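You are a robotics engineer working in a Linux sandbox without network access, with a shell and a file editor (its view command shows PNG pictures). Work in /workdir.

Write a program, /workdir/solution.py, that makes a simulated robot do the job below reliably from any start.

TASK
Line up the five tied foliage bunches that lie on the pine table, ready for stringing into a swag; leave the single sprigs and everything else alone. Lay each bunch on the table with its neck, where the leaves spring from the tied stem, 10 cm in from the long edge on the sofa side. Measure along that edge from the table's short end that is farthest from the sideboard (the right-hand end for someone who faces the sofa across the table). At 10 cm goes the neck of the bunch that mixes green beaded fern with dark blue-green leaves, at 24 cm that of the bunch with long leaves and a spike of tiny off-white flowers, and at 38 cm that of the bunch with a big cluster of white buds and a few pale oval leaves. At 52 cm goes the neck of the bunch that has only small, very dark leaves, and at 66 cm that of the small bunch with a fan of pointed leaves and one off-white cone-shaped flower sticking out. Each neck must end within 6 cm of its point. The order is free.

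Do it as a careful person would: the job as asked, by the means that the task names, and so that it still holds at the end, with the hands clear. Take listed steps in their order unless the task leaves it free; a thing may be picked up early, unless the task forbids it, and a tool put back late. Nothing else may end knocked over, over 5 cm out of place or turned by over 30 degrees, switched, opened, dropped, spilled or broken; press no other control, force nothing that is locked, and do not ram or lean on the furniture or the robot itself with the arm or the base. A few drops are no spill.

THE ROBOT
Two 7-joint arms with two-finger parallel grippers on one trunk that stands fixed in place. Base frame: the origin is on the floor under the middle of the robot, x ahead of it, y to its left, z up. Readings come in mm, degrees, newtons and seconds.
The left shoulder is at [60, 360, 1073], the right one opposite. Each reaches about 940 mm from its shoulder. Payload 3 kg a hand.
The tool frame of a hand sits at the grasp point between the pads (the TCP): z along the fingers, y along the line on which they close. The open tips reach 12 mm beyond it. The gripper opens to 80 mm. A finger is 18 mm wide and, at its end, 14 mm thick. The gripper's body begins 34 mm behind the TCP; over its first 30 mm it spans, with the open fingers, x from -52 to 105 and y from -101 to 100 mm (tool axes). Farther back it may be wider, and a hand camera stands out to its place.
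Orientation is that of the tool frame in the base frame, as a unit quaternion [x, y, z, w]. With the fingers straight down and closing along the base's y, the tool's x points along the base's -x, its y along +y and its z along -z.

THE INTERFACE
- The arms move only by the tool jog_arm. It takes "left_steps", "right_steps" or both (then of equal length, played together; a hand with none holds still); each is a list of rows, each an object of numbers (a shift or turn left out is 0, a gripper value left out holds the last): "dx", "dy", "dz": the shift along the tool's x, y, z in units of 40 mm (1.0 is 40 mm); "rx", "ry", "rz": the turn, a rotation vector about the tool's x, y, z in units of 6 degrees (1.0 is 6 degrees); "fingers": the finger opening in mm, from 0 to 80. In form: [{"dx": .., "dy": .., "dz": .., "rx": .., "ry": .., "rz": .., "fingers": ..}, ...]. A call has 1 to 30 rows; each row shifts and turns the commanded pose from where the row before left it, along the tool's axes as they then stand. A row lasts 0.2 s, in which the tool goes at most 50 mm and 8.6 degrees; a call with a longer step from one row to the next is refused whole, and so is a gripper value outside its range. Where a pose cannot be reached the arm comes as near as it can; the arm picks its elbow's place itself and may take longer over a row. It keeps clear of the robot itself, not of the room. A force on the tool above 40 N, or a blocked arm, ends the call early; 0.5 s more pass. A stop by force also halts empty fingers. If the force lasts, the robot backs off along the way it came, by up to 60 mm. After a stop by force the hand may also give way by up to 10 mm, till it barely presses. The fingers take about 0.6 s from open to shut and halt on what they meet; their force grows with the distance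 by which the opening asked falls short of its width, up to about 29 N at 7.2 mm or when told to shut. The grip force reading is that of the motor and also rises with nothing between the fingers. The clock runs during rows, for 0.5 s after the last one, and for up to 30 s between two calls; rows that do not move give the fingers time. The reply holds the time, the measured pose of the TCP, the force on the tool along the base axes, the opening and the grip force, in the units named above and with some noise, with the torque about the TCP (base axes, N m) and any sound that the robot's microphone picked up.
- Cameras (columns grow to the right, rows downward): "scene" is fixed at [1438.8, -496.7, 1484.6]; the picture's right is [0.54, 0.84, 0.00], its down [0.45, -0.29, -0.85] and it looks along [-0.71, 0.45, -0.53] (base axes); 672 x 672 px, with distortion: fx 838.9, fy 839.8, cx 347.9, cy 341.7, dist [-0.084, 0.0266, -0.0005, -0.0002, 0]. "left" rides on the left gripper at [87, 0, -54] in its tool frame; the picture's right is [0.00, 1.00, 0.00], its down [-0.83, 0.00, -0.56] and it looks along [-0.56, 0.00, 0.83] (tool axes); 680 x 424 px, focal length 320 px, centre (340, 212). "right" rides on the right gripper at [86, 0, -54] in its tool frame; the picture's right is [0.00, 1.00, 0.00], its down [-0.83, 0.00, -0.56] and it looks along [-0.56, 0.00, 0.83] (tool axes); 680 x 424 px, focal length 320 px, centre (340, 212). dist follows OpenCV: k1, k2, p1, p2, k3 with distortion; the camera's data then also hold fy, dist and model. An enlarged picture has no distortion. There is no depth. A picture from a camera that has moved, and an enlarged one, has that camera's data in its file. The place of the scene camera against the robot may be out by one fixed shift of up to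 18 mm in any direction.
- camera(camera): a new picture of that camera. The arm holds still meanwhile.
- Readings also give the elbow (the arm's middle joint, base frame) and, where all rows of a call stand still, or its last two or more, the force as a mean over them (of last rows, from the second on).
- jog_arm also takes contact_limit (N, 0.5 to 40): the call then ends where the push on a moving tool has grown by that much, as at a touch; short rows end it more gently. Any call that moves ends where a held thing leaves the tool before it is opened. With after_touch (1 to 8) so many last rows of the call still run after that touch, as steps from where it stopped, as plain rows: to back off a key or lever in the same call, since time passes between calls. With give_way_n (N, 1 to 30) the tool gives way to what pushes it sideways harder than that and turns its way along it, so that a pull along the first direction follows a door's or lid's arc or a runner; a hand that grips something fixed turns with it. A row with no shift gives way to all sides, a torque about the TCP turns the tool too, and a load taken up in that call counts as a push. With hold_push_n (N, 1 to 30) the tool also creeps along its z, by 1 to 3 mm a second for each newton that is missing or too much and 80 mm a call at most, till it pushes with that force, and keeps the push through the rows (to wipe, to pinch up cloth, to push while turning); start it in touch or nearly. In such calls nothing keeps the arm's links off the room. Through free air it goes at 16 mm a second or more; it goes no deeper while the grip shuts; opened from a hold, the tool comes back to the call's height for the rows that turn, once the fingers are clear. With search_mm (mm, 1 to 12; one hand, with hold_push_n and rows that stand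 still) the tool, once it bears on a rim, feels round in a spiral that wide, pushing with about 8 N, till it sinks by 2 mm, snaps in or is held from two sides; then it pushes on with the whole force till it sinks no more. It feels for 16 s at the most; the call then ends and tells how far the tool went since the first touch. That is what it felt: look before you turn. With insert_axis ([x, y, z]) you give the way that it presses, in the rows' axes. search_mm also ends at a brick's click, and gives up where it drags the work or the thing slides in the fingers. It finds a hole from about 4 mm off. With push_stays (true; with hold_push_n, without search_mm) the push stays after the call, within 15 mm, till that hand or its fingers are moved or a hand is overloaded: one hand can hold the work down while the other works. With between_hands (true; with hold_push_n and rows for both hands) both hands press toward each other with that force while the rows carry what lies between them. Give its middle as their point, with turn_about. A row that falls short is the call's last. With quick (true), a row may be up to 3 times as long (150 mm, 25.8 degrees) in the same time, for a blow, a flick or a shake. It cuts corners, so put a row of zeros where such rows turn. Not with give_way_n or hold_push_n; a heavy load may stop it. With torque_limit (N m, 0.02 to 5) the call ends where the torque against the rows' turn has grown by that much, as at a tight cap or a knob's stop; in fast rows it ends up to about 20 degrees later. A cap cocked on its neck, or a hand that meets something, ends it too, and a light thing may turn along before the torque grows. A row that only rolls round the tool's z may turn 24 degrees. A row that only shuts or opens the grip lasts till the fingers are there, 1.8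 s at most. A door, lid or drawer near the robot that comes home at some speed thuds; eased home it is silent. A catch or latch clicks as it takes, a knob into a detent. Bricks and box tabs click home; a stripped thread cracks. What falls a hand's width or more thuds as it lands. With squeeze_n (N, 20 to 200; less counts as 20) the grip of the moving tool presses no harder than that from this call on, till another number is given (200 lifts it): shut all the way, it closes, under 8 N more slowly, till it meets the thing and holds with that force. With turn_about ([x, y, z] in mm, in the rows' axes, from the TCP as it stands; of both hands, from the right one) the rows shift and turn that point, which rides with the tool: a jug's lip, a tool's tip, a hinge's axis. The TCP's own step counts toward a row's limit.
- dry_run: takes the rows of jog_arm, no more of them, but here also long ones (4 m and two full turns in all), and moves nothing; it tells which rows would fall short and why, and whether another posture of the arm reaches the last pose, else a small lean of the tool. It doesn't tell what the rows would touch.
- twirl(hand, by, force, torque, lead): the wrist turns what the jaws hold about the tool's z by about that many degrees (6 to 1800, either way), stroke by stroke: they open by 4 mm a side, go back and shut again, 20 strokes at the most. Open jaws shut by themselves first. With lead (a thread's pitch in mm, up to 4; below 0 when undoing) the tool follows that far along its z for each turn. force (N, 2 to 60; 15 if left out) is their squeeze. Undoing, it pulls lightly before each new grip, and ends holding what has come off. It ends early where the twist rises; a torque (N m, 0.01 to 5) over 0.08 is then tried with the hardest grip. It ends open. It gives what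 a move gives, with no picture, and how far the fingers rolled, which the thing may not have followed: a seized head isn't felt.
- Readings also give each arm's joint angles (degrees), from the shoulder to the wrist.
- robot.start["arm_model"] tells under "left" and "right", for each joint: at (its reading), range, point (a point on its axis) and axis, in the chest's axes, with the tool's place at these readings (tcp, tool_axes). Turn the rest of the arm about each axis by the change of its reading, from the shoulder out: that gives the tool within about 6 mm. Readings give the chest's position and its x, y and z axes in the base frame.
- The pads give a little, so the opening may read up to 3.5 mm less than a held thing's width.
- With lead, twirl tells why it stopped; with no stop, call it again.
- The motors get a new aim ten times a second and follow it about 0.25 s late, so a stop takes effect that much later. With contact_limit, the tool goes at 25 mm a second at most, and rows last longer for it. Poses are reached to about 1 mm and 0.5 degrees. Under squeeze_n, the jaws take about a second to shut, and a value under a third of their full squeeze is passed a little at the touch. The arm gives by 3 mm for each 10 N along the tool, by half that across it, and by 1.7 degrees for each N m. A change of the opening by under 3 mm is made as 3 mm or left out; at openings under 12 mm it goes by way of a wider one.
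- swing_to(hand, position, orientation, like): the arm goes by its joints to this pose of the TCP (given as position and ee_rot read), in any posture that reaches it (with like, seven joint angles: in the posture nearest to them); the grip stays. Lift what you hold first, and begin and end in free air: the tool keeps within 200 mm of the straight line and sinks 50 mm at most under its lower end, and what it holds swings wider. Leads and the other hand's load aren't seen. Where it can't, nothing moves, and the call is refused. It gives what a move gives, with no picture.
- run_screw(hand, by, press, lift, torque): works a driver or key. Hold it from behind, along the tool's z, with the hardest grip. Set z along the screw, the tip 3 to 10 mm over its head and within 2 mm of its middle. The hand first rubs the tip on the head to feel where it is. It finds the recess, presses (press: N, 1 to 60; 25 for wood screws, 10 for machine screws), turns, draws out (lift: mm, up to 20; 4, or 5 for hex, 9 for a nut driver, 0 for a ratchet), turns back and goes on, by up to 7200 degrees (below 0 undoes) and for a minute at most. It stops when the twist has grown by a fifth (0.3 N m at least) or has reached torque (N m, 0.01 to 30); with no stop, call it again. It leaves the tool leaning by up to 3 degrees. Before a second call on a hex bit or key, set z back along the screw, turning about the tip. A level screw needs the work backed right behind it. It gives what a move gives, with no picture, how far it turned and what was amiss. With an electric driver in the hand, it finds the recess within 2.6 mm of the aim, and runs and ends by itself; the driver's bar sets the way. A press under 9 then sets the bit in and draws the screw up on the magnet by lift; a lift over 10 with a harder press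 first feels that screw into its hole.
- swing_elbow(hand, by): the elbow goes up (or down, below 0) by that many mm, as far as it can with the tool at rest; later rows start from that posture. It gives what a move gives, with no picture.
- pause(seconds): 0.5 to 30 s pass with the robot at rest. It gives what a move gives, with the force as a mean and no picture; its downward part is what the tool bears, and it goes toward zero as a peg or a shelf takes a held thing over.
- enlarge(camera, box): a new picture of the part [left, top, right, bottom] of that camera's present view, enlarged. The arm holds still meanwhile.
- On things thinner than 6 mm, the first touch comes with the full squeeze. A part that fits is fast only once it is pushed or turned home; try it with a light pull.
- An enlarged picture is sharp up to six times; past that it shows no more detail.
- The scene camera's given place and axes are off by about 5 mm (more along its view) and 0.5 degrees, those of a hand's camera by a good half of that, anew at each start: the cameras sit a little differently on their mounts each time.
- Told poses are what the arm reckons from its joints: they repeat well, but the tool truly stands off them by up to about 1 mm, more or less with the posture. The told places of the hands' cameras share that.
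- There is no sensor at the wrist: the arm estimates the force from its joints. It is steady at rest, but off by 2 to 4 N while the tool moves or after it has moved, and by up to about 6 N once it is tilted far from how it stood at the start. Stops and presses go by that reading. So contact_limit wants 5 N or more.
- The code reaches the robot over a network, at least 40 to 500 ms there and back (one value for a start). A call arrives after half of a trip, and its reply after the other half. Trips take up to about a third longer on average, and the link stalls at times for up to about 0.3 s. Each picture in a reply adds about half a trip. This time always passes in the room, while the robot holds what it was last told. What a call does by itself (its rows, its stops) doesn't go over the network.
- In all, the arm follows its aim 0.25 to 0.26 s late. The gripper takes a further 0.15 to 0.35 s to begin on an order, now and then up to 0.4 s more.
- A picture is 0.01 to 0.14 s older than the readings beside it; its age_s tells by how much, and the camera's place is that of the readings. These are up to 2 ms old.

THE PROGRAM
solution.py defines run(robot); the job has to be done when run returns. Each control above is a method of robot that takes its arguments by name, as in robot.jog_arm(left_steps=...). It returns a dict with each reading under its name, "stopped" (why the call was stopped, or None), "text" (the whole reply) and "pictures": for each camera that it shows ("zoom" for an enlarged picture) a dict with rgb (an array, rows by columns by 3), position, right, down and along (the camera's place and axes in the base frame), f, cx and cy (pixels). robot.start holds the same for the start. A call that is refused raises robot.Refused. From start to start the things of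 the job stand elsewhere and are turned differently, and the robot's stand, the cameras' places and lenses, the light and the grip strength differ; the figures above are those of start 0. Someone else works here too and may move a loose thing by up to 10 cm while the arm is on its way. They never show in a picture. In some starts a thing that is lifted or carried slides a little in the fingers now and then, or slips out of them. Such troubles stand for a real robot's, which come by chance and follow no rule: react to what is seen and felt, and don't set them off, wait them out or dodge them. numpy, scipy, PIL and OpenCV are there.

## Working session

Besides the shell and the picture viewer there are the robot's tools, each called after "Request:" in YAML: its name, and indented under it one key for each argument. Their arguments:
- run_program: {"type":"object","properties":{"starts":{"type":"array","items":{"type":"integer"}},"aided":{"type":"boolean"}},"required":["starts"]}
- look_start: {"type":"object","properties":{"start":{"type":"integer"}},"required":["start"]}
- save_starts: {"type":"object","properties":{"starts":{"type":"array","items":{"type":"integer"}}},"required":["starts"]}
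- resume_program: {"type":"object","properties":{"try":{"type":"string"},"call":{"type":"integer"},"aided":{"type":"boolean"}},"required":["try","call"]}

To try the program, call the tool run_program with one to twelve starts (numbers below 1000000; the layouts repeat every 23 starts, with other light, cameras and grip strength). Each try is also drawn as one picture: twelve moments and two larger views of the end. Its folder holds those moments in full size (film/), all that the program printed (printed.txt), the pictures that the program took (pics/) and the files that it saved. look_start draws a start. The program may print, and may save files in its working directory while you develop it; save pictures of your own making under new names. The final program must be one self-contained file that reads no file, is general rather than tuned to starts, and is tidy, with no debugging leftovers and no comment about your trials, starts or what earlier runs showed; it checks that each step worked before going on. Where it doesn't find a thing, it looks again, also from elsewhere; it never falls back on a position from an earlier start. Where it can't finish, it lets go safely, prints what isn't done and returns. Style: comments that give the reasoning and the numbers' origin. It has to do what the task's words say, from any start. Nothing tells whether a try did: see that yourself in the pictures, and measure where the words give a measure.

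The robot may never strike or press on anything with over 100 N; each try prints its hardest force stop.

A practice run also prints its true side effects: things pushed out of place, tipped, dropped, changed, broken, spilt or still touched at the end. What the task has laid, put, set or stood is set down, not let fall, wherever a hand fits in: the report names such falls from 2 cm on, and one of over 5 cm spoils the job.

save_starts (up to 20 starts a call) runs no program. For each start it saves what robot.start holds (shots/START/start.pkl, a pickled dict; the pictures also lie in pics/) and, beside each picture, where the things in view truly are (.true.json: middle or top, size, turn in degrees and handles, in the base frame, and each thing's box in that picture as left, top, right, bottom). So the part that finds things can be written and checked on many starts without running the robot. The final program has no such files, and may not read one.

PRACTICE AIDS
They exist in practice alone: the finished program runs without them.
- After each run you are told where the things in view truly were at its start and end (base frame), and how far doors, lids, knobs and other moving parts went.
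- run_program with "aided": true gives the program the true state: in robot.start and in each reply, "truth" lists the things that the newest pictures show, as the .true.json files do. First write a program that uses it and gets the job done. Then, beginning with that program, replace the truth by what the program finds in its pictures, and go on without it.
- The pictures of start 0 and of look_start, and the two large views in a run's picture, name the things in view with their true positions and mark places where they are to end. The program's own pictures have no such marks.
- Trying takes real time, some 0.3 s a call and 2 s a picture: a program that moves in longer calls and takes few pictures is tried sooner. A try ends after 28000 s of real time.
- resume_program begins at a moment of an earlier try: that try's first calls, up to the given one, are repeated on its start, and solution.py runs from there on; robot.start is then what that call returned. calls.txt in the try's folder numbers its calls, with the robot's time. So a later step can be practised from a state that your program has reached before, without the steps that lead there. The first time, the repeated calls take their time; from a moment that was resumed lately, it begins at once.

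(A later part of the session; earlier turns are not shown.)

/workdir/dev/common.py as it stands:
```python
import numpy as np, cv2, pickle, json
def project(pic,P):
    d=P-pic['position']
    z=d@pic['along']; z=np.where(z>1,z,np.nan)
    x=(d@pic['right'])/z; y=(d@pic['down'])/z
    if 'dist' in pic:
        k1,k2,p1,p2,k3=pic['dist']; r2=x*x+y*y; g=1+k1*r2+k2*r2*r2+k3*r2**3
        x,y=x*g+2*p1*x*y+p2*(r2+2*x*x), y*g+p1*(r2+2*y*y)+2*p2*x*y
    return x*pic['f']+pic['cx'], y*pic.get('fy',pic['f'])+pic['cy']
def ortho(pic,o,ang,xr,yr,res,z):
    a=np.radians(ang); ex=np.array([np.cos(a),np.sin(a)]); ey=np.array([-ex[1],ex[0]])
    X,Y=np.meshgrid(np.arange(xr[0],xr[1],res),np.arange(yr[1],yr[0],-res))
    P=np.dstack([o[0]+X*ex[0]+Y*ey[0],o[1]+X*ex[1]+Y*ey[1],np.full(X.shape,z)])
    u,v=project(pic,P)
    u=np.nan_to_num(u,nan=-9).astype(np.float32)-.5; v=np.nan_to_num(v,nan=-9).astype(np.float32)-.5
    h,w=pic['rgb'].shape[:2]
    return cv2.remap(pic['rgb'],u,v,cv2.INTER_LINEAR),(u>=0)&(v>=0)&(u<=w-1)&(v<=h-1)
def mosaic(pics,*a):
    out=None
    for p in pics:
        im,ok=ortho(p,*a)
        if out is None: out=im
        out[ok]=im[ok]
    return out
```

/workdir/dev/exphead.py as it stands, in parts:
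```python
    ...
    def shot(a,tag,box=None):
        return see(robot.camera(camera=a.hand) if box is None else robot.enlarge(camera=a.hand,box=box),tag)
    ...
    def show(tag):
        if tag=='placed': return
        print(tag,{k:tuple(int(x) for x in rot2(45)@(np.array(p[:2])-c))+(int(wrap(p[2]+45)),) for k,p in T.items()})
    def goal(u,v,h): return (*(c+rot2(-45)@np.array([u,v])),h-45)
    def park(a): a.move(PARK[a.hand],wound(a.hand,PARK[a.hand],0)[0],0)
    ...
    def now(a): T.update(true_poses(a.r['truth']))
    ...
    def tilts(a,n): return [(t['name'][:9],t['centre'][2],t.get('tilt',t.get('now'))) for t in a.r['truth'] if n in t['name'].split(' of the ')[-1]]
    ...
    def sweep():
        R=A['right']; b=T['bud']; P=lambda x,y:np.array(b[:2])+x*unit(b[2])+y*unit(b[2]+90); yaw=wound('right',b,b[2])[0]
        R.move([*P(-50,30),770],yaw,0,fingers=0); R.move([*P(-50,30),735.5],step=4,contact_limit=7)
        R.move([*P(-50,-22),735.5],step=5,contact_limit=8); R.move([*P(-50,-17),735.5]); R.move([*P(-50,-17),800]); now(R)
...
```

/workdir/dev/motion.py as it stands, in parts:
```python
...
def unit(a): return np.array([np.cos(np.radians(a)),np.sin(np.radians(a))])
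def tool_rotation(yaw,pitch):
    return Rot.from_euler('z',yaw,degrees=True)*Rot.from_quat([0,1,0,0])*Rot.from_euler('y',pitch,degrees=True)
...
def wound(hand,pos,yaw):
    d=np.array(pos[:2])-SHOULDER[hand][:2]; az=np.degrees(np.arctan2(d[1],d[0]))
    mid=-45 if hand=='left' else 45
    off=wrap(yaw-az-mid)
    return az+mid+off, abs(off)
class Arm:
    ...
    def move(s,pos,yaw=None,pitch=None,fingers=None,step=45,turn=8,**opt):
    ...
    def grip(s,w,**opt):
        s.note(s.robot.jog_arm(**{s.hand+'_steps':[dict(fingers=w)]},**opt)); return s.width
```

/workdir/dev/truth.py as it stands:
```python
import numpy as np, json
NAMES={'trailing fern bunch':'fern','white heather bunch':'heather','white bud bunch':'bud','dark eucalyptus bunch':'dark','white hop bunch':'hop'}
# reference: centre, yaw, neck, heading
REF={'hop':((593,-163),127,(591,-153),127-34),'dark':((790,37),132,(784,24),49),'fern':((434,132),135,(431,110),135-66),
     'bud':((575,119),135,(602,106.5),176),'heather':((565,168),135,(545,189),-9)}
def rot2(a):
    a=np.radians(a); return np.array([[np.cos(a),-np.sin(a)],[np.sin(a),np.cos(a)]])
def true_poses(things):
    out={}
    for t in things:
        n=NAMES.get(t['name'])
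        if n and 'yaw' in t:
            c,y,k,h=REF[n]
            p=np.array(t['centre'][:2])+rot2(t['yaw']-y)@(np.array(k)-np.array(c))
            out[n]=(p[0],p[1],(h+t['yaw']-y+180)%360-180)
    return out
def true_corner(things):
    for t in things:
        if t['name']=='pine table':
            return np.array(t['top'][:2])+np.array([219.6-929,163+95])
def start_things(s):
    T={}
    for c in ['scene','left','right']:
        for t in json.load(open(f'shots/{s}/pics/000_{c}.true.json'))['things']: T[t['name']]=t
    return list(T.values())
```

View /workdir/dev/a.png

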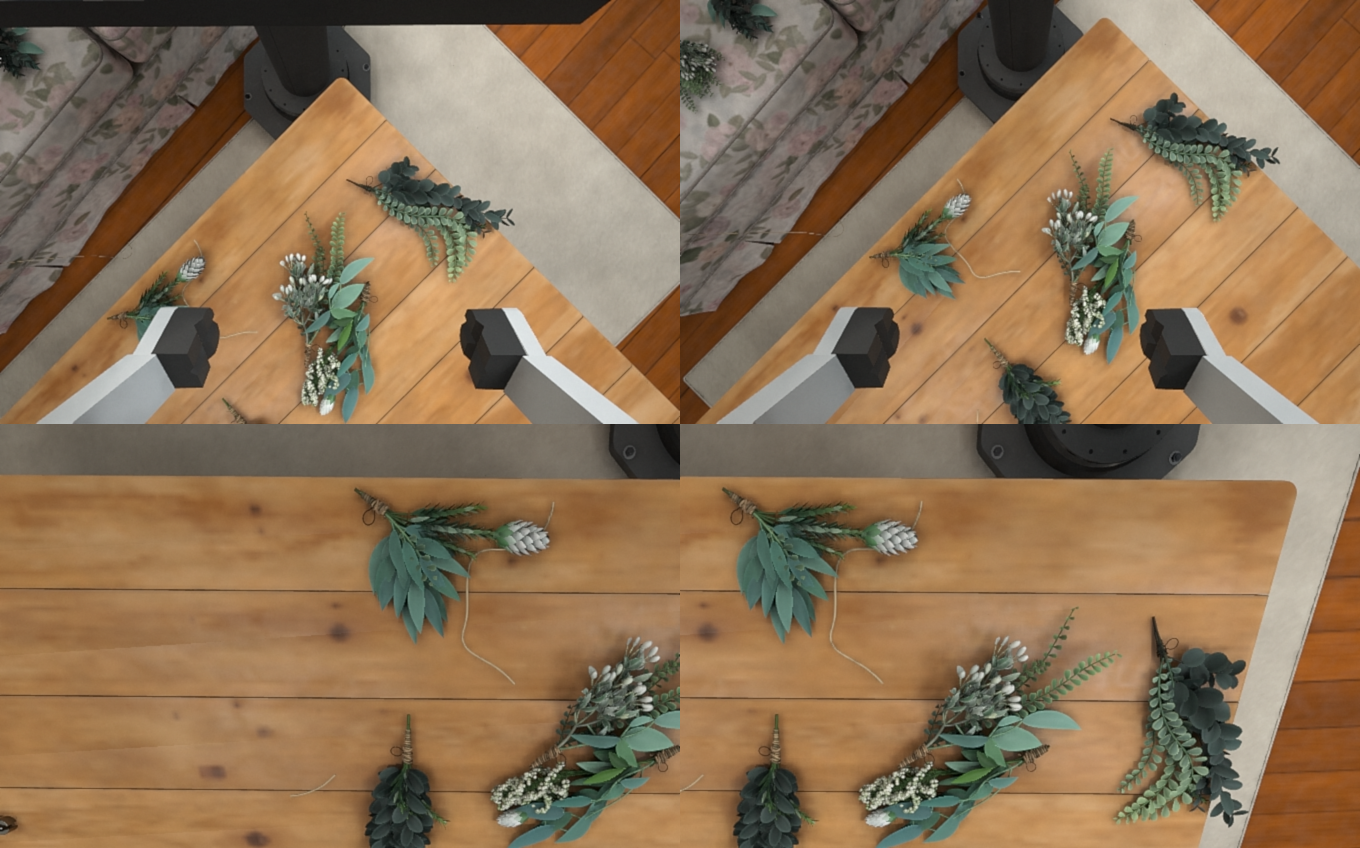

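```bash
cd /workdir && cat > dev/v1.py <<'E'
import pickle,sys,numpy as np,cv2
sys.path.insert(0,'dev')
from common import *; from truth import *
log=pickle.load(open('runs/011_start17/log.pkl','rb'))
ims=[list(r['pictures'].values())[0]['rgb'] for t,r in log if t.startswith('pre')]
ims.append(log[0][1]['pictures']['left']['rgb'])
cv2.imwrite('dev/a.png',np.vstack([np.hstack(ims[:2]),np.hstack(ims[2:4]),np.hstack(ims[4:6])])[:,:,::-1])
for s in range(23):
    th=start_things(s); P=true_poses(th); c=true_corner(th)
    def T(p): return rot2(45)@(np.array(p[:2])-c)
    d=P['dark']; g=np.array(d[:2])+rot2(d[2])@[-27,0]
    print(s,c.round(),' '.join('%s(%d,%d,%d)'%(k[:2],*T(p),(p[2]+45)%360) for k,p in sorted(P.items())),'dL %d dR %d'%(np.hypot(*(g-[60,360])),np.hypot(*(g-[60,-360]))))
E
python3 dev/v1.py
```

```text
0 [220. 163.] bu(310,230,221) da(450,428,27) fe(186,112,114) he(211,248,36) ho(486,39,138) dL 783 dR 915
1 [255. 128.] bu(310,230,221) da(430,312,22) fe(186,112,114) he(212,249,36) ho(416,38,174) dL 758 dR 809
2 [185. 128.] bu(309,230,222) da(497,350,94) fe(91,157,118) he(211,248,36) ho(464,23,146) dL 791 dR 794
3 [291.  93.] bu(309,229,221) da(433,372,38) fe(186,111,114) he(212,247,36) ho(478,70,181) dL 832 dR 877
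4 [255. 128.] bu(310,230,221) da(486,276,97) fe(186,112,114) he(212,249,36) ho(506,58,169) dL 821 dR 784
5 [255. 128.] bu(310,230,221) da(486,276,97) fe(186,112,114) he(212,249,36) ho(484,27,155) dL 821 dR 784
6 [255. 128.] bu(310,230,221) da(433,255,60) fe(186,112,114) he(212,249,36) ho(467,76,154) dL 750 dR 745
7 [220.  93.] bu(310,230,221) da(426,374,33) fe(186,112,114) he(212,247,36) ho(466,23,146) dL 760 dR 816
8 [220. 163.] bu(310,230,221) da(551,367,133) fe(186,112,114) he(211,248,36) ho(449,48,179) dL 882 dR 887
9 [255. 128.] bu(310,230,221) da(461,259,93) fe(186,112,114) he(212,249,36) ho(421,27,123) dL 792 dR 759
10 [255. 128.] bu(310,230,221) da(438,325,49) fe(186,112,114) he(212,249,36) ho(465,23,146) dL 774 dR 815
11 [185. 128.] bu(309,229,221) da(576,369,145) fe(186,111,114) he(211,248,36) ho(464,23,146) dL 895 dR 857
12 [291.  93.] bu(309,229,221) da(485,275,97) fe(186,111,114) he(212,247,36) ho(422,37,156) dL 869 dR 803
13 [185. 128.] bu(309,229,221) da(552,364,146) fe(186,111,114) he(211,248,36) ho(464,23,146) dL 870 dR 844
14 [220.  93.] bu(310,230,221) da(438,294,39) fe(186,112,114) he(212,247,36) ho(438,27,163) dL 746 dR 741
15 [220.  93.] bu(310,230,222) da(418,336,34) fe(151,122,101) he(212,247,36) ho(428,30,158) dL 740 dR 777
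16 [220. 163.] bu(310,230,221) da(485,275,97) fe(186,112,114) he(211,248,36) ho(478,46,162) dL 773 dR 767
17 [255. 128.] bu(310,230,222) da(459,253,82) fe(92,141,111) he(212,249,36) ho(465,23,146) dL 783 dR 751
18 [255. 128.] bu(310,230,222) da(439,355,36) fe(158,129,110) he(212,249,36) ho(465,23,146) dL 784 dR 849
19 [220.  93.] bu(310,230,221) da(522,379,143) fe(186,112,114) he(212,247,36) ho(455,57,107) dL 892 dR 864
20 [255. 128.] bu(310,230,222) da(447,338,82) fe(198,62,139) he(212,249,36) ho(423,30,162) dL 798 dR 828
21 [255. 128.] bu(310,230,221) da(418,274,56) fe(186,112,114) he(212,249,36) ho(442,82,183) dL 739 dR 760
22 [220. 163.] bu(310,230,221) da(494,394,90) fe(186,112,114) he(211,248,36) ho(465,23,146) dL 820 dR 882
```

View /workdir/dev/a.png

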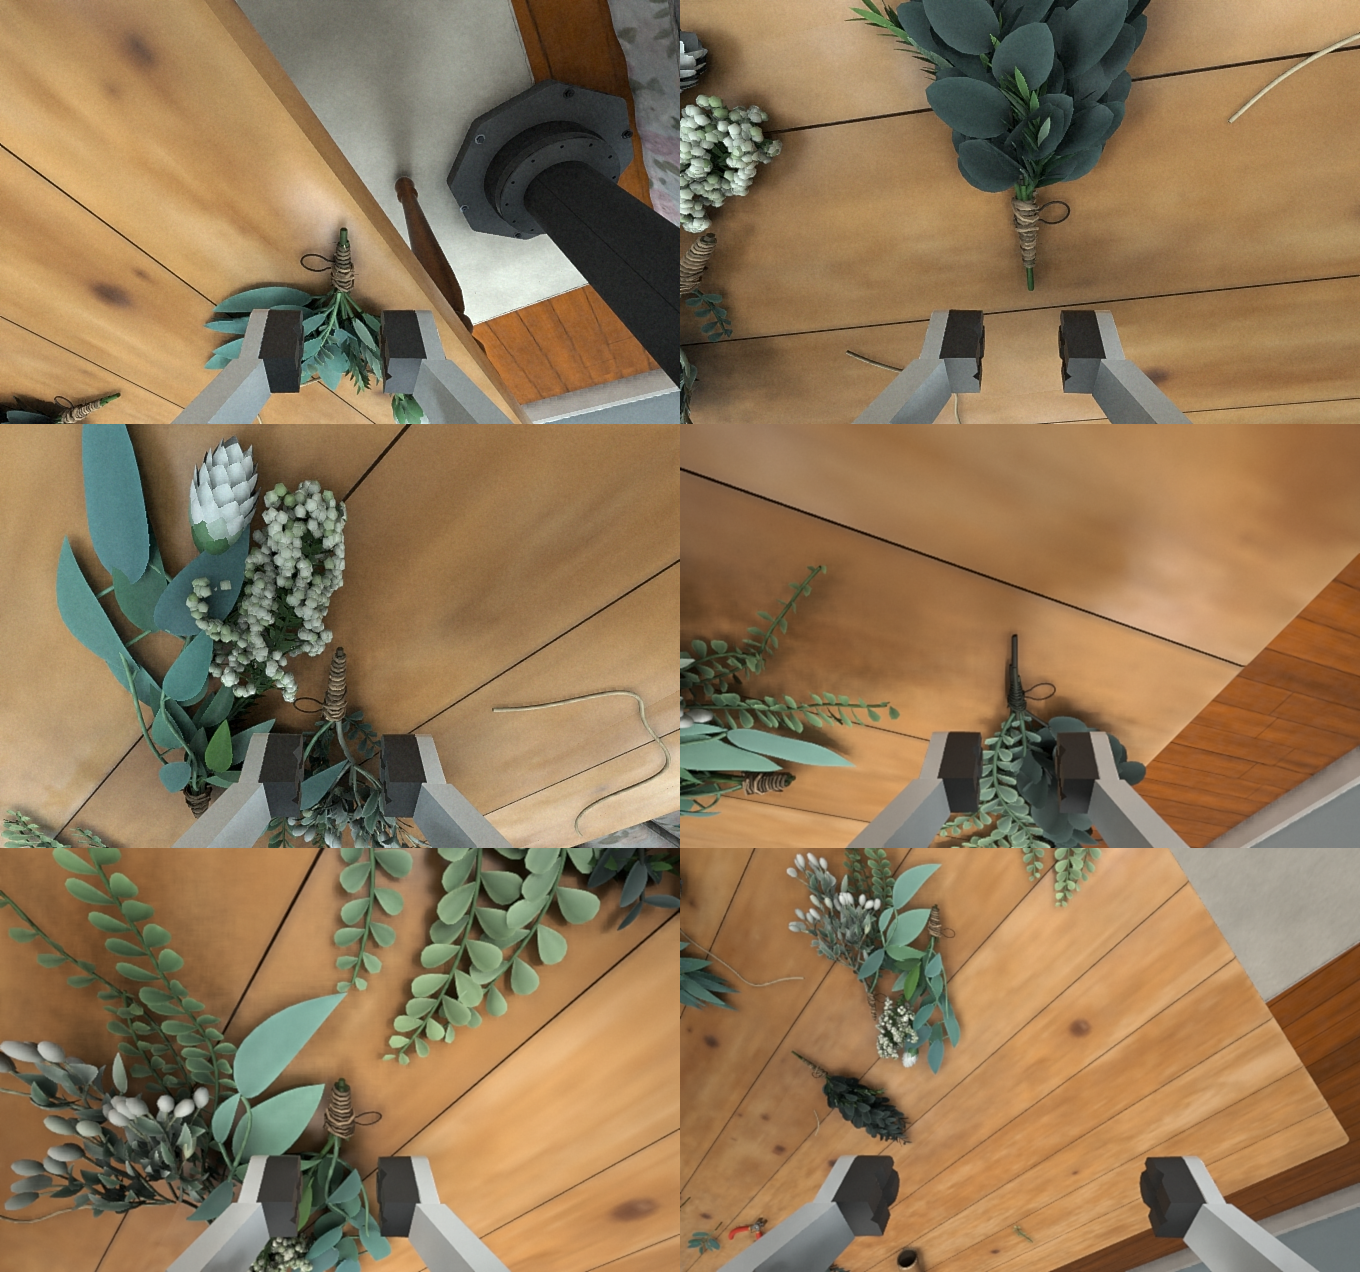

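```bash
cd /workdir && cat > dev/col.py <<'E'
import pickle,sys,numpy as np,cv2
sys.path.insert(0,'dev')
from common import *; from truth import *
def pic(r): return list(r['pictures'].values())[0]
def feat(rgb,ok):
    l=np.log(rgb.astype(np.float32)+8)
    f=np.dstack([l[...,1],l[...,1]-l[...,0],l[...,2]-l[...,1]])
    m=np.median(f[ok],0); return f-m,m
X=[]; ims=[]
for s in (17,9,14,6):
    log=pickle.load(open(f'runs/011_start{s}/log.pkl','rb')); D=dict(log); c=true_corner(log[0][1]['truth'])
    for t in ('survey a 1','survey b 1','survey g 1'):
        im,ok=ortho(pic(D[t]),c,-45,(0,620),(0,380),1.25,732)
        f,m=feat(im,ok); print(s,t,m.round(2),np.median(im[ok],0))
        X.append(f[ok][::5])
        if t[-3] in 'ab': ims.append(np.clip(np.dstack([(f[...,0]+1.3)*130,(f[...,1]+.15)*300,(f[...,2]+.15)*300]),0,255).astype(np.uint8))
X=np.vstack(X); F=X[X[:,1]>.18]
_,lab,C=cv2.kmeans((F*[1,2.5,2.5]).astype(np.float32),8,None,(3,50,1e-3),3,cv2.KMEANS_PP_CENTERS)
for k in range(8): print(k,(lab==k).mean().round(2),F[lab[:,0]==k].mean(0).round(2),F[lab[:,0]==k].std(0).round(2))
T=X[X[:,1]<.12]; print(np.percentile(T,[1,5,50,95,99],axis=0).round(2))
ch=lambda k:np.hstack([i[...,k] for i in (ims[0],ims[3],ims[5])])
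cv2.imwrite('dev/a.png',np.vstack([ch(0),ch(1),ch(2)]))
E
python3 dev/col.py
```

```text
17 survey a 1 [ 4.89 -0.26 -0.36] [165. 125.  83.]
17 survey b 1 [ 4.98 -0.2  -0.34] [171. 138.  95.]
17 survey g 1 [ 4.93 -0.27 -0.39] [175. 131.  85.]
9 survey a 1 [ 5.06 -0.24 -0.33] [193. 149. 103.]
9 survey b 1 [ 5.09 -0.27 -0.36] [204. 154. 103.]
9 survey g 1 [ 5.05 -0.25 -0.35] [193. 148. 101.]
14 survey a 1 [ 4.96 -0.25 -0.36] [176. 134.  91.]
14 survey b 1 [ 4.81 -0.27 -0.36] [154. 115.  77.]
14 survey g 1 [ 5.05 -0.25 -0.38] [194. 148.  99.]
6 survey a 1 [ 5.08 -0.28 -0.36] [206. 153. 103.]
6 survey b 1 [ 4.87 -0.24 -0.38] [157. 122.  79.]
6 survey g 1 [ 5.12 -0.28 -0.37] [215. 159. 106.]
0 0.09 [-0.56  0.28  0.1 ] [0.22 0.06 0.08]
1 0.19 [0.35 0.24 0.29] [0.09 0.03 0.02]
2 0.1 [-1.03  0.42  0.28] [0.21 0.07 0.06]
3 0.08 [-0.34  0.51  0.04] [0.21 0.07 0.1 ]
4 0.17 [-0.06  0.56  0.27] [0.16 0.05 0.05]
5 0.16 [-0.54  0.41  0.29] [0.14 0.05 0.05]
6 0.18 [-0.04  0.36  0.18] [0.14 0.07 0.06]
7 0.04 [-1.08  0.54  0.  ] [0.3  0.14 0.13]
[[-0.73 -0.09 -0.13]
 [-0.38 -0.06 -0.1 ]
 [ 0.01 -0.01 -0.02]
 [ 0.16  0.04  0.1 ]
 [ 0.2   0.1   0.16]]
```

View /workdir/dev/a.png

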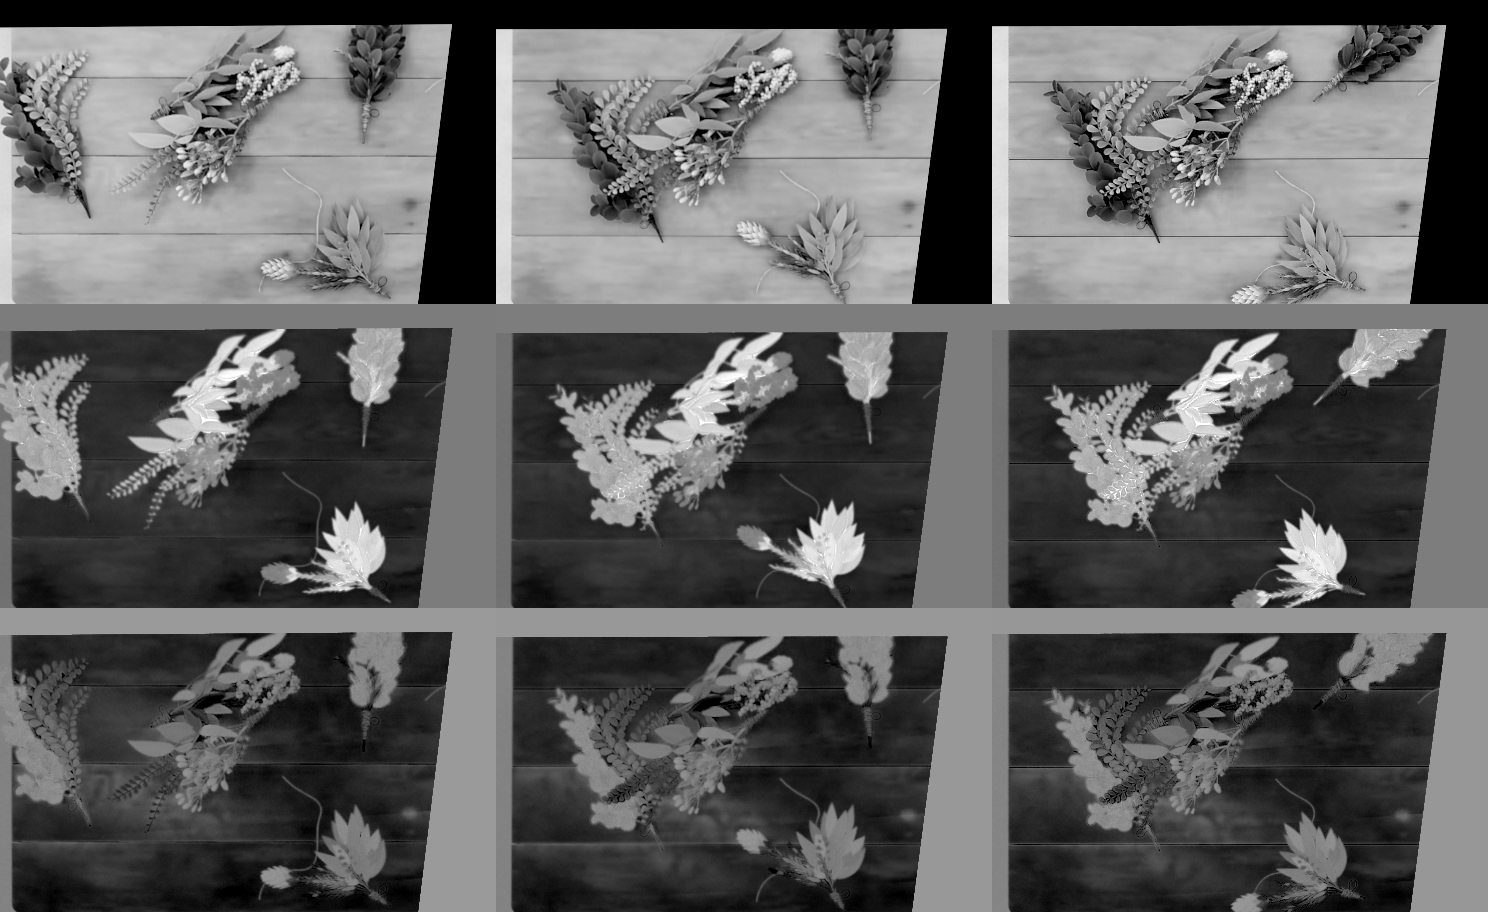

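```bash
cd /workdir && cat > dev/v1.py <<'E'
import pickle,sys,numpy as np,cv2
sys.path.insert(0,'dev')
from common import *; from truth import *
def pic(r): return list(r['pictures'].values())[0]
ims=[]
def add(run,tag,n):
    log=pickle.load(open(f'runs/{run}/log.pkl','rb')); r=dict(log)[tag]; p=true_poses(r['truth'])[n]
    ims.append(ortho(pic(r),p[:2],p[2],(-60,220),(-110,100),.7,732)[0])
print([t for t,_ in pickle.load(open('runs/008_start21/log.pkl','rb'))])
add('011_start17','top hop 135','hop');add('011_start17','top dark 135','dark');add('011_start17','top fern 135','fern')
add('008_start21','heather top','heather');add('008_start21','bud top1','bud');add('008_start21','bud top2','bud')
cv2.imwrite('dev/a.png',np.vstack([np.hstack(ims[:3]),np.hstack(ims[3:])])[:,:,::-1])
E
python3 dev/v1.py
```

```text
['', 'hop top', 'hop -25 0.3', 'hop -27 1', 'hop hover', 'hop pre', 'hop down', 'hop lifted', '', '', 'bud top0', 'bud top1', 'bud -24 0.3', 'bud top2', 'bud hover', 'bud pre', 'bud down', 'bud lifted', '', '', 'bud top3', 'fern top0', 'fern -22 0.3', 'fern -6 0.3', 'fern hover', 'fern pre', 'fern down', 'fern lifted', '', '', 'fern top', 'heather top', 'heather -20 0.3', 'heather -5 0.3', 'heather -20 0.3', 'dark -27 0.3', 'dark -10 0.3']
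```

View /workdir/dev/a.png

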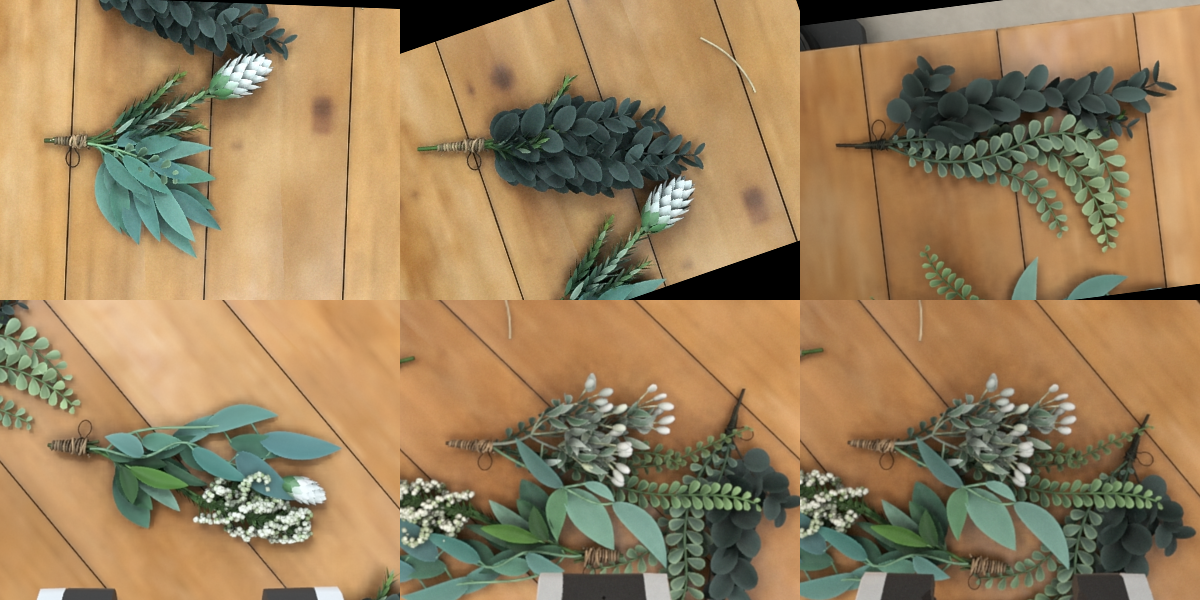

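```bash
cd /workdir && cat > dev/e.py <<'E'
    def sweep2():
        R=A['right']; now(R); R.move([*R.pos[:2],max(R.pos[2],850)]); b=T['bud']; g=np.array(b[:2])-50*unit(b[2])+30*unit(b[2]+90)
        R.move([*g,850],wound('right',b,b[2])[0],0,fingers=0); sweep()
    def cam_to(a,xy,z,yaw,pitch):
        p=np.array([*xy,z])-tool_rotation(yaw,pitch).apply([87,0,-54]); a.move(p,wound(a.hand,p,yaw)[0],pitch,fingers=80)
    def survey(a,tag):
        a.move([*a.pos[:2],max(a.pos[2],850)]); cam_to(a,goal(370,100,0)[:2],1160,45,25)
        for i,b in enumerate(([0,0,466,290],[214,0,680,290])): shot(a,'survey %s %d'%(tag,i),b)
        cam_to(a,goal(370,100,0)[:2],1160,45,0)
        for i,b in enumerate(([0,0,466,290],[214,0,680,290])): shot(a,'survey %s %d'%(tag,i+2),b)
    def pick(n,hand,dst,x,flip=0,pitch=0):
        a=A[hand]; now(a); src=T[n]; at=lambda s,b=0:np.array(s[:2])+(x-b)*unit(s[2]); g=at(src,4); d=at(dst)
        y0=wound(hand,g,src[2]+flip)[0]; y1=wound(hand,d,dst[2]+flip)[0]; zt=720.4+12*np.cos(np.radians(pitch))+9*np.sin(np.radians(pitch))
        a.move([*g,zt+120],y0,pitch,fingers=24); a.move([*g,zt+42]); shot(a,'pre %s %d'%(n,flip)); src=T[n]; g=at(src,4); y0=wound(hand,g,src[2]+flip)[0]; a.move([*g,zt+42],y0)
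        a.move([*g,zt-2],y0,pitch,step=2.5,contact_limit=7); z=a.pos[2]; f0=a.r[hand+'_force']
        a.move([*g,z+.6]); z1=a.pos[2]; f1=a.r[hand+'_force']; g=at(src); a.move([*g,z+.6],step=2); z2=a.pos[2]; f2=a.r[hand+'_force']; now(a); sh=np.round(np.array(T[n])-src,1)
        w=a.grip(0); st=a.r['stopped']; a.move([*g,z+45],step=9); w1=a.width
        a.move([*d,z+45],y1,pitch,step=30,turn=7); print(n,'z %.1f %.1f %.1f'%(z-zt,z1-zt,z2-zt),f0[2],f1[2],f2[2],sh,st,w,w1,a.width,tilts(a,n)[:1])
        a.move([*d,z+1],y1,pitch,step=4,contact_limit=8); a.grip(24); a.move([*at(dst,4),z+1]); a.move([*at(dst,4),z+42],step=20); shot(a,'post %s %d'%(n,flip)); a.move([*d,z+120])
    def tops(a,n):
        now(a); s=T[n]; m=np.array(s[:2])+70*unit(s[2])
        for yaw in (135,-45):
            if wound(a.hand,m,yaw)[1]>150: continue
            cam_to(a,m,1120,yaw,34); shot(a,'top %s %d'%(n,yaw),[190,110,490,297])
    def touch(a):
        g=goal(560,170,0)[:2] if a is R else goal(60,60,0)[:2]; a.move([*g,850],wound(a.hand,g,0)[0],0,fingers=24); a.move([*g,750]); a.move([*g,725],step=2.5,contact_limit=7); print(a.pos); a.move([*g,747]); shot(a,'fingers '+a.hand); a.move([*g,850])
    park(R); touch(L)
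    survey(L,'a'); park(L); touch(R); survey(R,'b')
    pick('hop','right',goal(720,90,90),-25)
    pick('dark','right',goal(560,100,90),-27,flip=180 if wound('right',T['dark'],T['dark'][2]+180)[1]<120 else 0,pitch=6)
    survey(R,'c'); sweep2(); survey(R,'d')
    pick('bud','right',goal(400,80,90),-22); survey(R,'e'); tops(R,'hop'); tops(R,'dark');tops(R,'bud'); park(R)
    pick('fern','left',goal(80,100,90),-23.5); survey(L,'f')
    pick('heather','left',goal(230,100,90),-20); survey(L,'g')
    for n in('fern','heather','bud'): tops(L,n)
    park(L); show('end')
    pickle.dump(log,open('log.pkl','wb'))
E
cat dev/truth.py dev/motion.py dev/exphead.py dev/e.py > solution.py
```

```text
(no output)
```

Request:
run_program:
  starts: [17,14]
  aided: true

```text
start 17: the program ran to its end; ended at 234 s after 177 calls; force stops 0; side effects: none; picture: runs/012_start17/film.png
truly, at the start (base frame, mm): white hop bunch middle [604.0, -194.0, 725.0], turned 135.0 degrees; pine table top [964.0, -130.0, 720.0], turned 135.0 degrees; dark eucalyptus bunch middle [767.0, -6.0, 734.0], turned 120.0 degrees; white bud bunch middle [610.0, 84.0, 729.0], turned 136.0 degrees; trailing fern bunch middle [424.0, 184.0, 724.0], turned 132.0 degrees; white heather bunch middle [601.0, 133.0, 727.0], turned 135.0 degrees; willow leaf spray of the white hop bunch middle [613.0, -136.0, 730.0], turned to -0.0 degrees (shut 0.0, open 30.0); main spray of the white hop bunch middle [618.0, -140.0, 724.0], turned to 0.4 degrees (shut 0.0, open 30.0); white hop spray of the white hop bunch middle [555.0, -118.0, 732.0], turned to -1.0 degrees (shut 0.0, open 30.0); sage leaf spray of the white bud bunch middle [574.0, 116.0, 736.0], turned to -0.3 degrees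 (shut 0.0, open 30.0); leaf rosette of the white heather bunch middle [614.0, 124.0, 730.0], turned to -0.8 degrees (shut 0.0, open 30.0); main spray of the trailing fern bunch middle [487.0, 259.0, 724.0], turned to 1.2 degrees (shut 0.0, open 30.0); bead fern spray of the trailing fern bunch middle [468.0, 250.0, 728.0], turned to -0.4 degrees (shut 0.0, open 30.0); short piece of twine middle [583.0, -73.0, 721.0]; willow leaf spray of the white heather bunch middle [685.0, 131.0, 728.0], turned to -0.2 degrees (shut 0.0, open 30.0); dark eucalyptus spray of the trailing fern bunch middle [433.0, 259.0, 732.0], turned to 1.2 degrees (shut 0.0, open 30.0)
truly, at the end (base frame, mm): white hop bunch middle [822.0, -325.0, 725.0], turned 80.0 degrees; dark eucalyptus bunch middle [728.0, -184.0, 734.0], turned 125.0 degrees; white bud bunch middle [623.0, -82.0, 728.0], turned 7.0 degrees; trailing fern bunch middle [393.0, 161.0, 724.0], turned 109.0 degrees; white heather bunch middle [516.0, 40.0, 727.0], turned -171.0 degrees
truly, parts that move: willow leaf spray of the white hop bunch turns from 0 (shut) to 30 (open) degrees: -0 at the start, -2.1 to 0.1 on the way, -0 at the end; main spray of the white hop bunch turns from 0 (shut) to 30 (open) degrees: 0.4 at the start, -1.1 to 0.4 on the way, 0.3 at the end; white hop spray of the white hop bunch turns from 0 (shut) to 30 (open) degrees: -1 at the start, -2.3 to -1 on the way, -1.1 at the end; sage leaf spray of the white bud bunch turns from 0 (shut) to 30 (open) degrees: -0.3 at the start, -0.7 to 0.2 on the way, -0.7 at the end; leaf rosette of the white heather bunch turns from 0 (shut) to 30 (open) degrees: -0.8 at the start, -1.6 to -0.8 on the way, -1.3 at the end; main spray of the trailing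 fern bunch turns from 0 (shut) to 30 (open) degrees: 1.2 at the start, -1.1 to 3.1 on the way, 1.6 at the end; bead fern spray of the trailing fern bunch turns from 0 (shut) to 30 (open) degrees: -0.4 at the start, -2.9 to 0.7 on the way, -0.2 at the end; willow leaf spray of the white heather bunch turns from 0 (shut) to 30 (open) degrees: -0.2 at the start, -5.5 to -0.2 on the way, -0.2 at the end
[339.6 127.9 732.3]
  MOVE right [ 771. -148.  850.] 0 0 -> [ 770.6 -150.9  847.2] 0 0 stretch 653 [-0.7, 2.0, 0.2] 
[ 771.8 -148.5  732.4]
hop z -0.2 0.0 -0.1 6.8 5.9 2.2 [-0.2  0.9  1. ] None 5.1 5.1 5.1 [('white hop', 770.0, 1)]
dark z -0.2 0.1 0.3 2.0 1.3 0.6 [0. 0. 0.] None 5.9 5.9 5.9 [('dark euca', 776.0, 4)]
bud z 0.1 0.1 1.1 2.7 2.7 0.0 [0. 0. 0.] None 4.3 4.3 4.3 [('white bud', 789.0, 28)]
  MOVE right [ 906. -296. 1027.] -45 34 -> [ 854.6 -245.2 1023.9] 105 34 stretch 862 [2.5, 1.2, 0.7] 
  MOVE right [ 802. -179. 1027.] -45 34 -> [ 758.9 -137.8 1026.3] 83 34 stretch 762 [2.4, 0.0, -1.2] 
  MOVE right [ 673.  -73. 1027.] -45 34 -> [ 639.9  -43.9 1025.1] 47 34 stretch 655 [1.4, 2.3, -0.4] 
fern z 0.1 1.2 0.3 0.1 -1.0 1.2 [0. 0. 0.] None 4.7 4.7 4.7 [('trailing ', 762.0, 13)]
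heather z 0.1 0.1 1.2 1.7 1.3 -1.3 [0. 0. 0.] None 9.4 9.4 9.4 [('white hea', 770.0, 0)]
  MOVE left [ 673.  -73. 1027.] -45 34 -> [ 655.   -55.9 1025.9] -97 34 stretch 810 [-0.3, -1.0, 0.1] 
end {'hop': (719, 90, 91), 'dark': (558, 100, 87), 'bud': (399, 83, 93), 'fern': (78, 99, 88), 'heather': (229, 99, 90)}

start 14: the program ran to its end; ended at 315 s after 182 calls; force stops 0; side effects: none; picture: runs/012_start14/film.png
truly, at the start (base frame, mm): white hop bunch middle [555.0, -206.0, 725.0], turned 152.0 degrees; pine table top [929.0, -165.0, 720.0], turned 135.0 degrees; dark eucalyptus bunch middle [752.0, -6.0, 734.0], turned 77.0 degrees; white bud bunch middle [575.0, 49.0, 729.0], turned 135.0 degrees; trailing fern bunch middle [434.0, 62.0, 724.0], turned 135.0 degrees; white heather bunch middle [565.0, 97.0, 727.0], turned 135.0 degrees; sage leaf spray of the white bud bunch middle [539.0, 80.0, 736.0], turned to 0.4 degrees (shut 0.0, open 30.0); leaf rosette of the white heather bunch middle [578.0, 89.0, 730.0], turned to -0.8 degrees (shut 0.0, open 30.0); bead fern spray of the trailing fern bunch middle [474.0, 130.0, 728.0], turned to -0.4 degrees (shut 0.0, open 30.0); main spray of the trailing fern bunch middle [493.0, 140.0, 724.0], turned to 1.3 degrees (shut 0.0, open 30.0); white bud spray of the white bud bunch middle [528.0, 32.0, 738.0], turned to -4.8 degrees (shut 0.0, open 30.0); main spray of the white bud bunch middle [483.0, 65.0, 731.0], turned to 3.7 degrees (shut 0.0, open 30.0); dark eucalyptus spray of the trailing fern bunch middle [439.0, 137.0, 732.0], turned to 1.3 degrees (shut 0.0, open 30.0); willow leaf spray of the white heather bunch middle [650.0, 96.0, 728.0], turned to -0.2 degrees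 (shut 0.0, open 30.0); main spray of the white heather bunch middle [652.0, 56.0, 729.0], turned to -0.3 degrees (shut 0.0, open 30.0); short piece of twine middle [547.0, -108.0, 721.0]
truly, at the end (base frame, mm): white hop bunch middle [788.0, -360.0, 725.0], turned 80.0 degrees; dark eucalyptus bunch middle [694.0, -219.0, 734.0], turned 125.0 degrees; white bud bunch middle [587.0, -117.0, 727.0], turned 9.0 degrees; trailing fern bunch middle [358.0, 126.0, 724.0], turned 109.0 degrees; white heather bunch middle [537.0, 62.0, 727.0], turned 168.0 degrees
truly, parts that move: sage leaf spray of the white bud bunch turns from 0 (shut) to 30 (open) degrees: 0.4 at the start, -1.1 to 1.1 on the way, -0.6 at the end; leaf rosette of the white heather bunch turns from 0 (shut) to 30 (open) degrees: -0.8 at the start, -2.3 to -0.8 on the way, -1.1 at the end; bead fern spray of the trailing fern bunch turns from 0 (shut) to 30 (open) degrees: -0.4 at the start, -2.7 to 0.2 on the way, -0.5 at the end; main spray of the trailing fern bunch turns from 0 (shut) to 30 (open) degrees: 1.3 at the start, -1 to 1.3 on the way, 1.1 at the end; white bud spray of the white bud bunch turns from 0 (shut) to 30 (open) degrees: -4.8 at the start, -4.8 to -3.9 on the way, -4.5 at the end; main spray of the white bud bunch turns from 0 (shut) to 30 (open) degrees: 3.7 at the start, -0.9 to 3.7 on the way, 1.6 at the end; dark eucalyptus spray of the trailing fern bunch turns from 0 (shut) to 30 (open) degrees: 1.3 at the start, -5.3 to 5.1 on the way, 1.1 at the end; willow leaf spray of the white heather bunch turns from 0 (shut) to 30 (open) degrees: -0.2 at the start, -5.4 to -0.2 on the way, -0.2 at the end
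[304.9  92.5 732.2]
[ 735.5 -182.6  732. ]
hop z -0.4 -0.4 -0.2 1.7 2.4 0.7 [0. 0. 0.] None 4.3 4.3 4.3 [('white hop', 769.0, 0)]
dark z -0.3 -0.1 0.5 1.8 1.7 0.3 [0. 0. 0.] None 5.5 5.5 5.5 [('dark euca', 778.0, 0)]
bud z -0.3 -0.4 -0.6 4.5 3.1 3.8 [0. 0. 0.] None 4.5 3.9 3.9 [('white bud', 780.0, 24)]
  MOVE right [ 872. -331. 1027.] -45 34 -> [ 826.7 -287.1 1025.2] 88 34 stretch 830 [1.0, -1.8, 0.0] 
  MOVE right [ 768. -214. 1027.] -45 34 -> [ 732.5 -179.4 1026.6] 61 34 stretch 726 [1.3, -0.9, 0.6] 
fern z 0.1 -0.2 0.1 4.1 2.0 0.3 [0. 0. 0.] None 4.3 4.3 4.2 [('trailing ', 759.0, 18)]
  MOVE left [439. -13. 778.] 45 0 -> [460.   21.1 777.9] 34 0 stretch 452 [0.4, -0.8, -1.9] stopped in row 5 (left hand): the held thing left the tool; 
heather z 0.2 0.1 0.1 2.3 2.8 0.4 [0. 0. 0.] None 9.0 9.0 0.0 [('white hea', 727.0, 0)]
  MOVE left [ 636. -108. 1027.] -45 34 -> [ 616.8  -90.5 1025.1] -96 34 stretch 802 [1.4, -0.5, -0.8] 
end {'hop': (720, 91, 91), 'dark': (559, 100, 87), 'bud': (400, 82, 95), 'fern': (78, 99, 88), 'heather': (221, 187, 69)}
```

```bash
cd /workdir && cat > dev/v1.py <<'E'
import pickle,sys,numpy as np,cv2
sys.path.insert(0,'dev')
from common import *; from truth import *
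def pic(r): return list(r['pictures'].values())[0]
log=pickle.load(open('runs/012_start17/log.pkl','rb')); D=dict(log); c=true_corner(log[0][1]['truth'])
print([t for t in D if t.startswith('top')])
ims=[mosaic([pic(D['survey %s %d'%(k,i)]) for i in (2,3,0,1)],c,-45,(-60,840),(-40,560),1.3,732) for k in 'bg']
f=[pic(D['fingers '+h])['rgb'][200:,:] for h in('left','right')]
top=np.hstack(ims); bot=np.hstack(f); bot=np.pad(bot,((0,0),(0,top.shape[1]-bot.shape[1]),(0,0)))
cv2.imwrite('dev/a.png',np.vstack([top,bot])[:,:,::-1])
E
python3 dev/v1.py
```

```text
['top hop 135', 'top hop -45', 'top dark 135', 'top dark -45', 'top bud 135', 'top bud -45', 'top fern -45', 'top heather -45']
```

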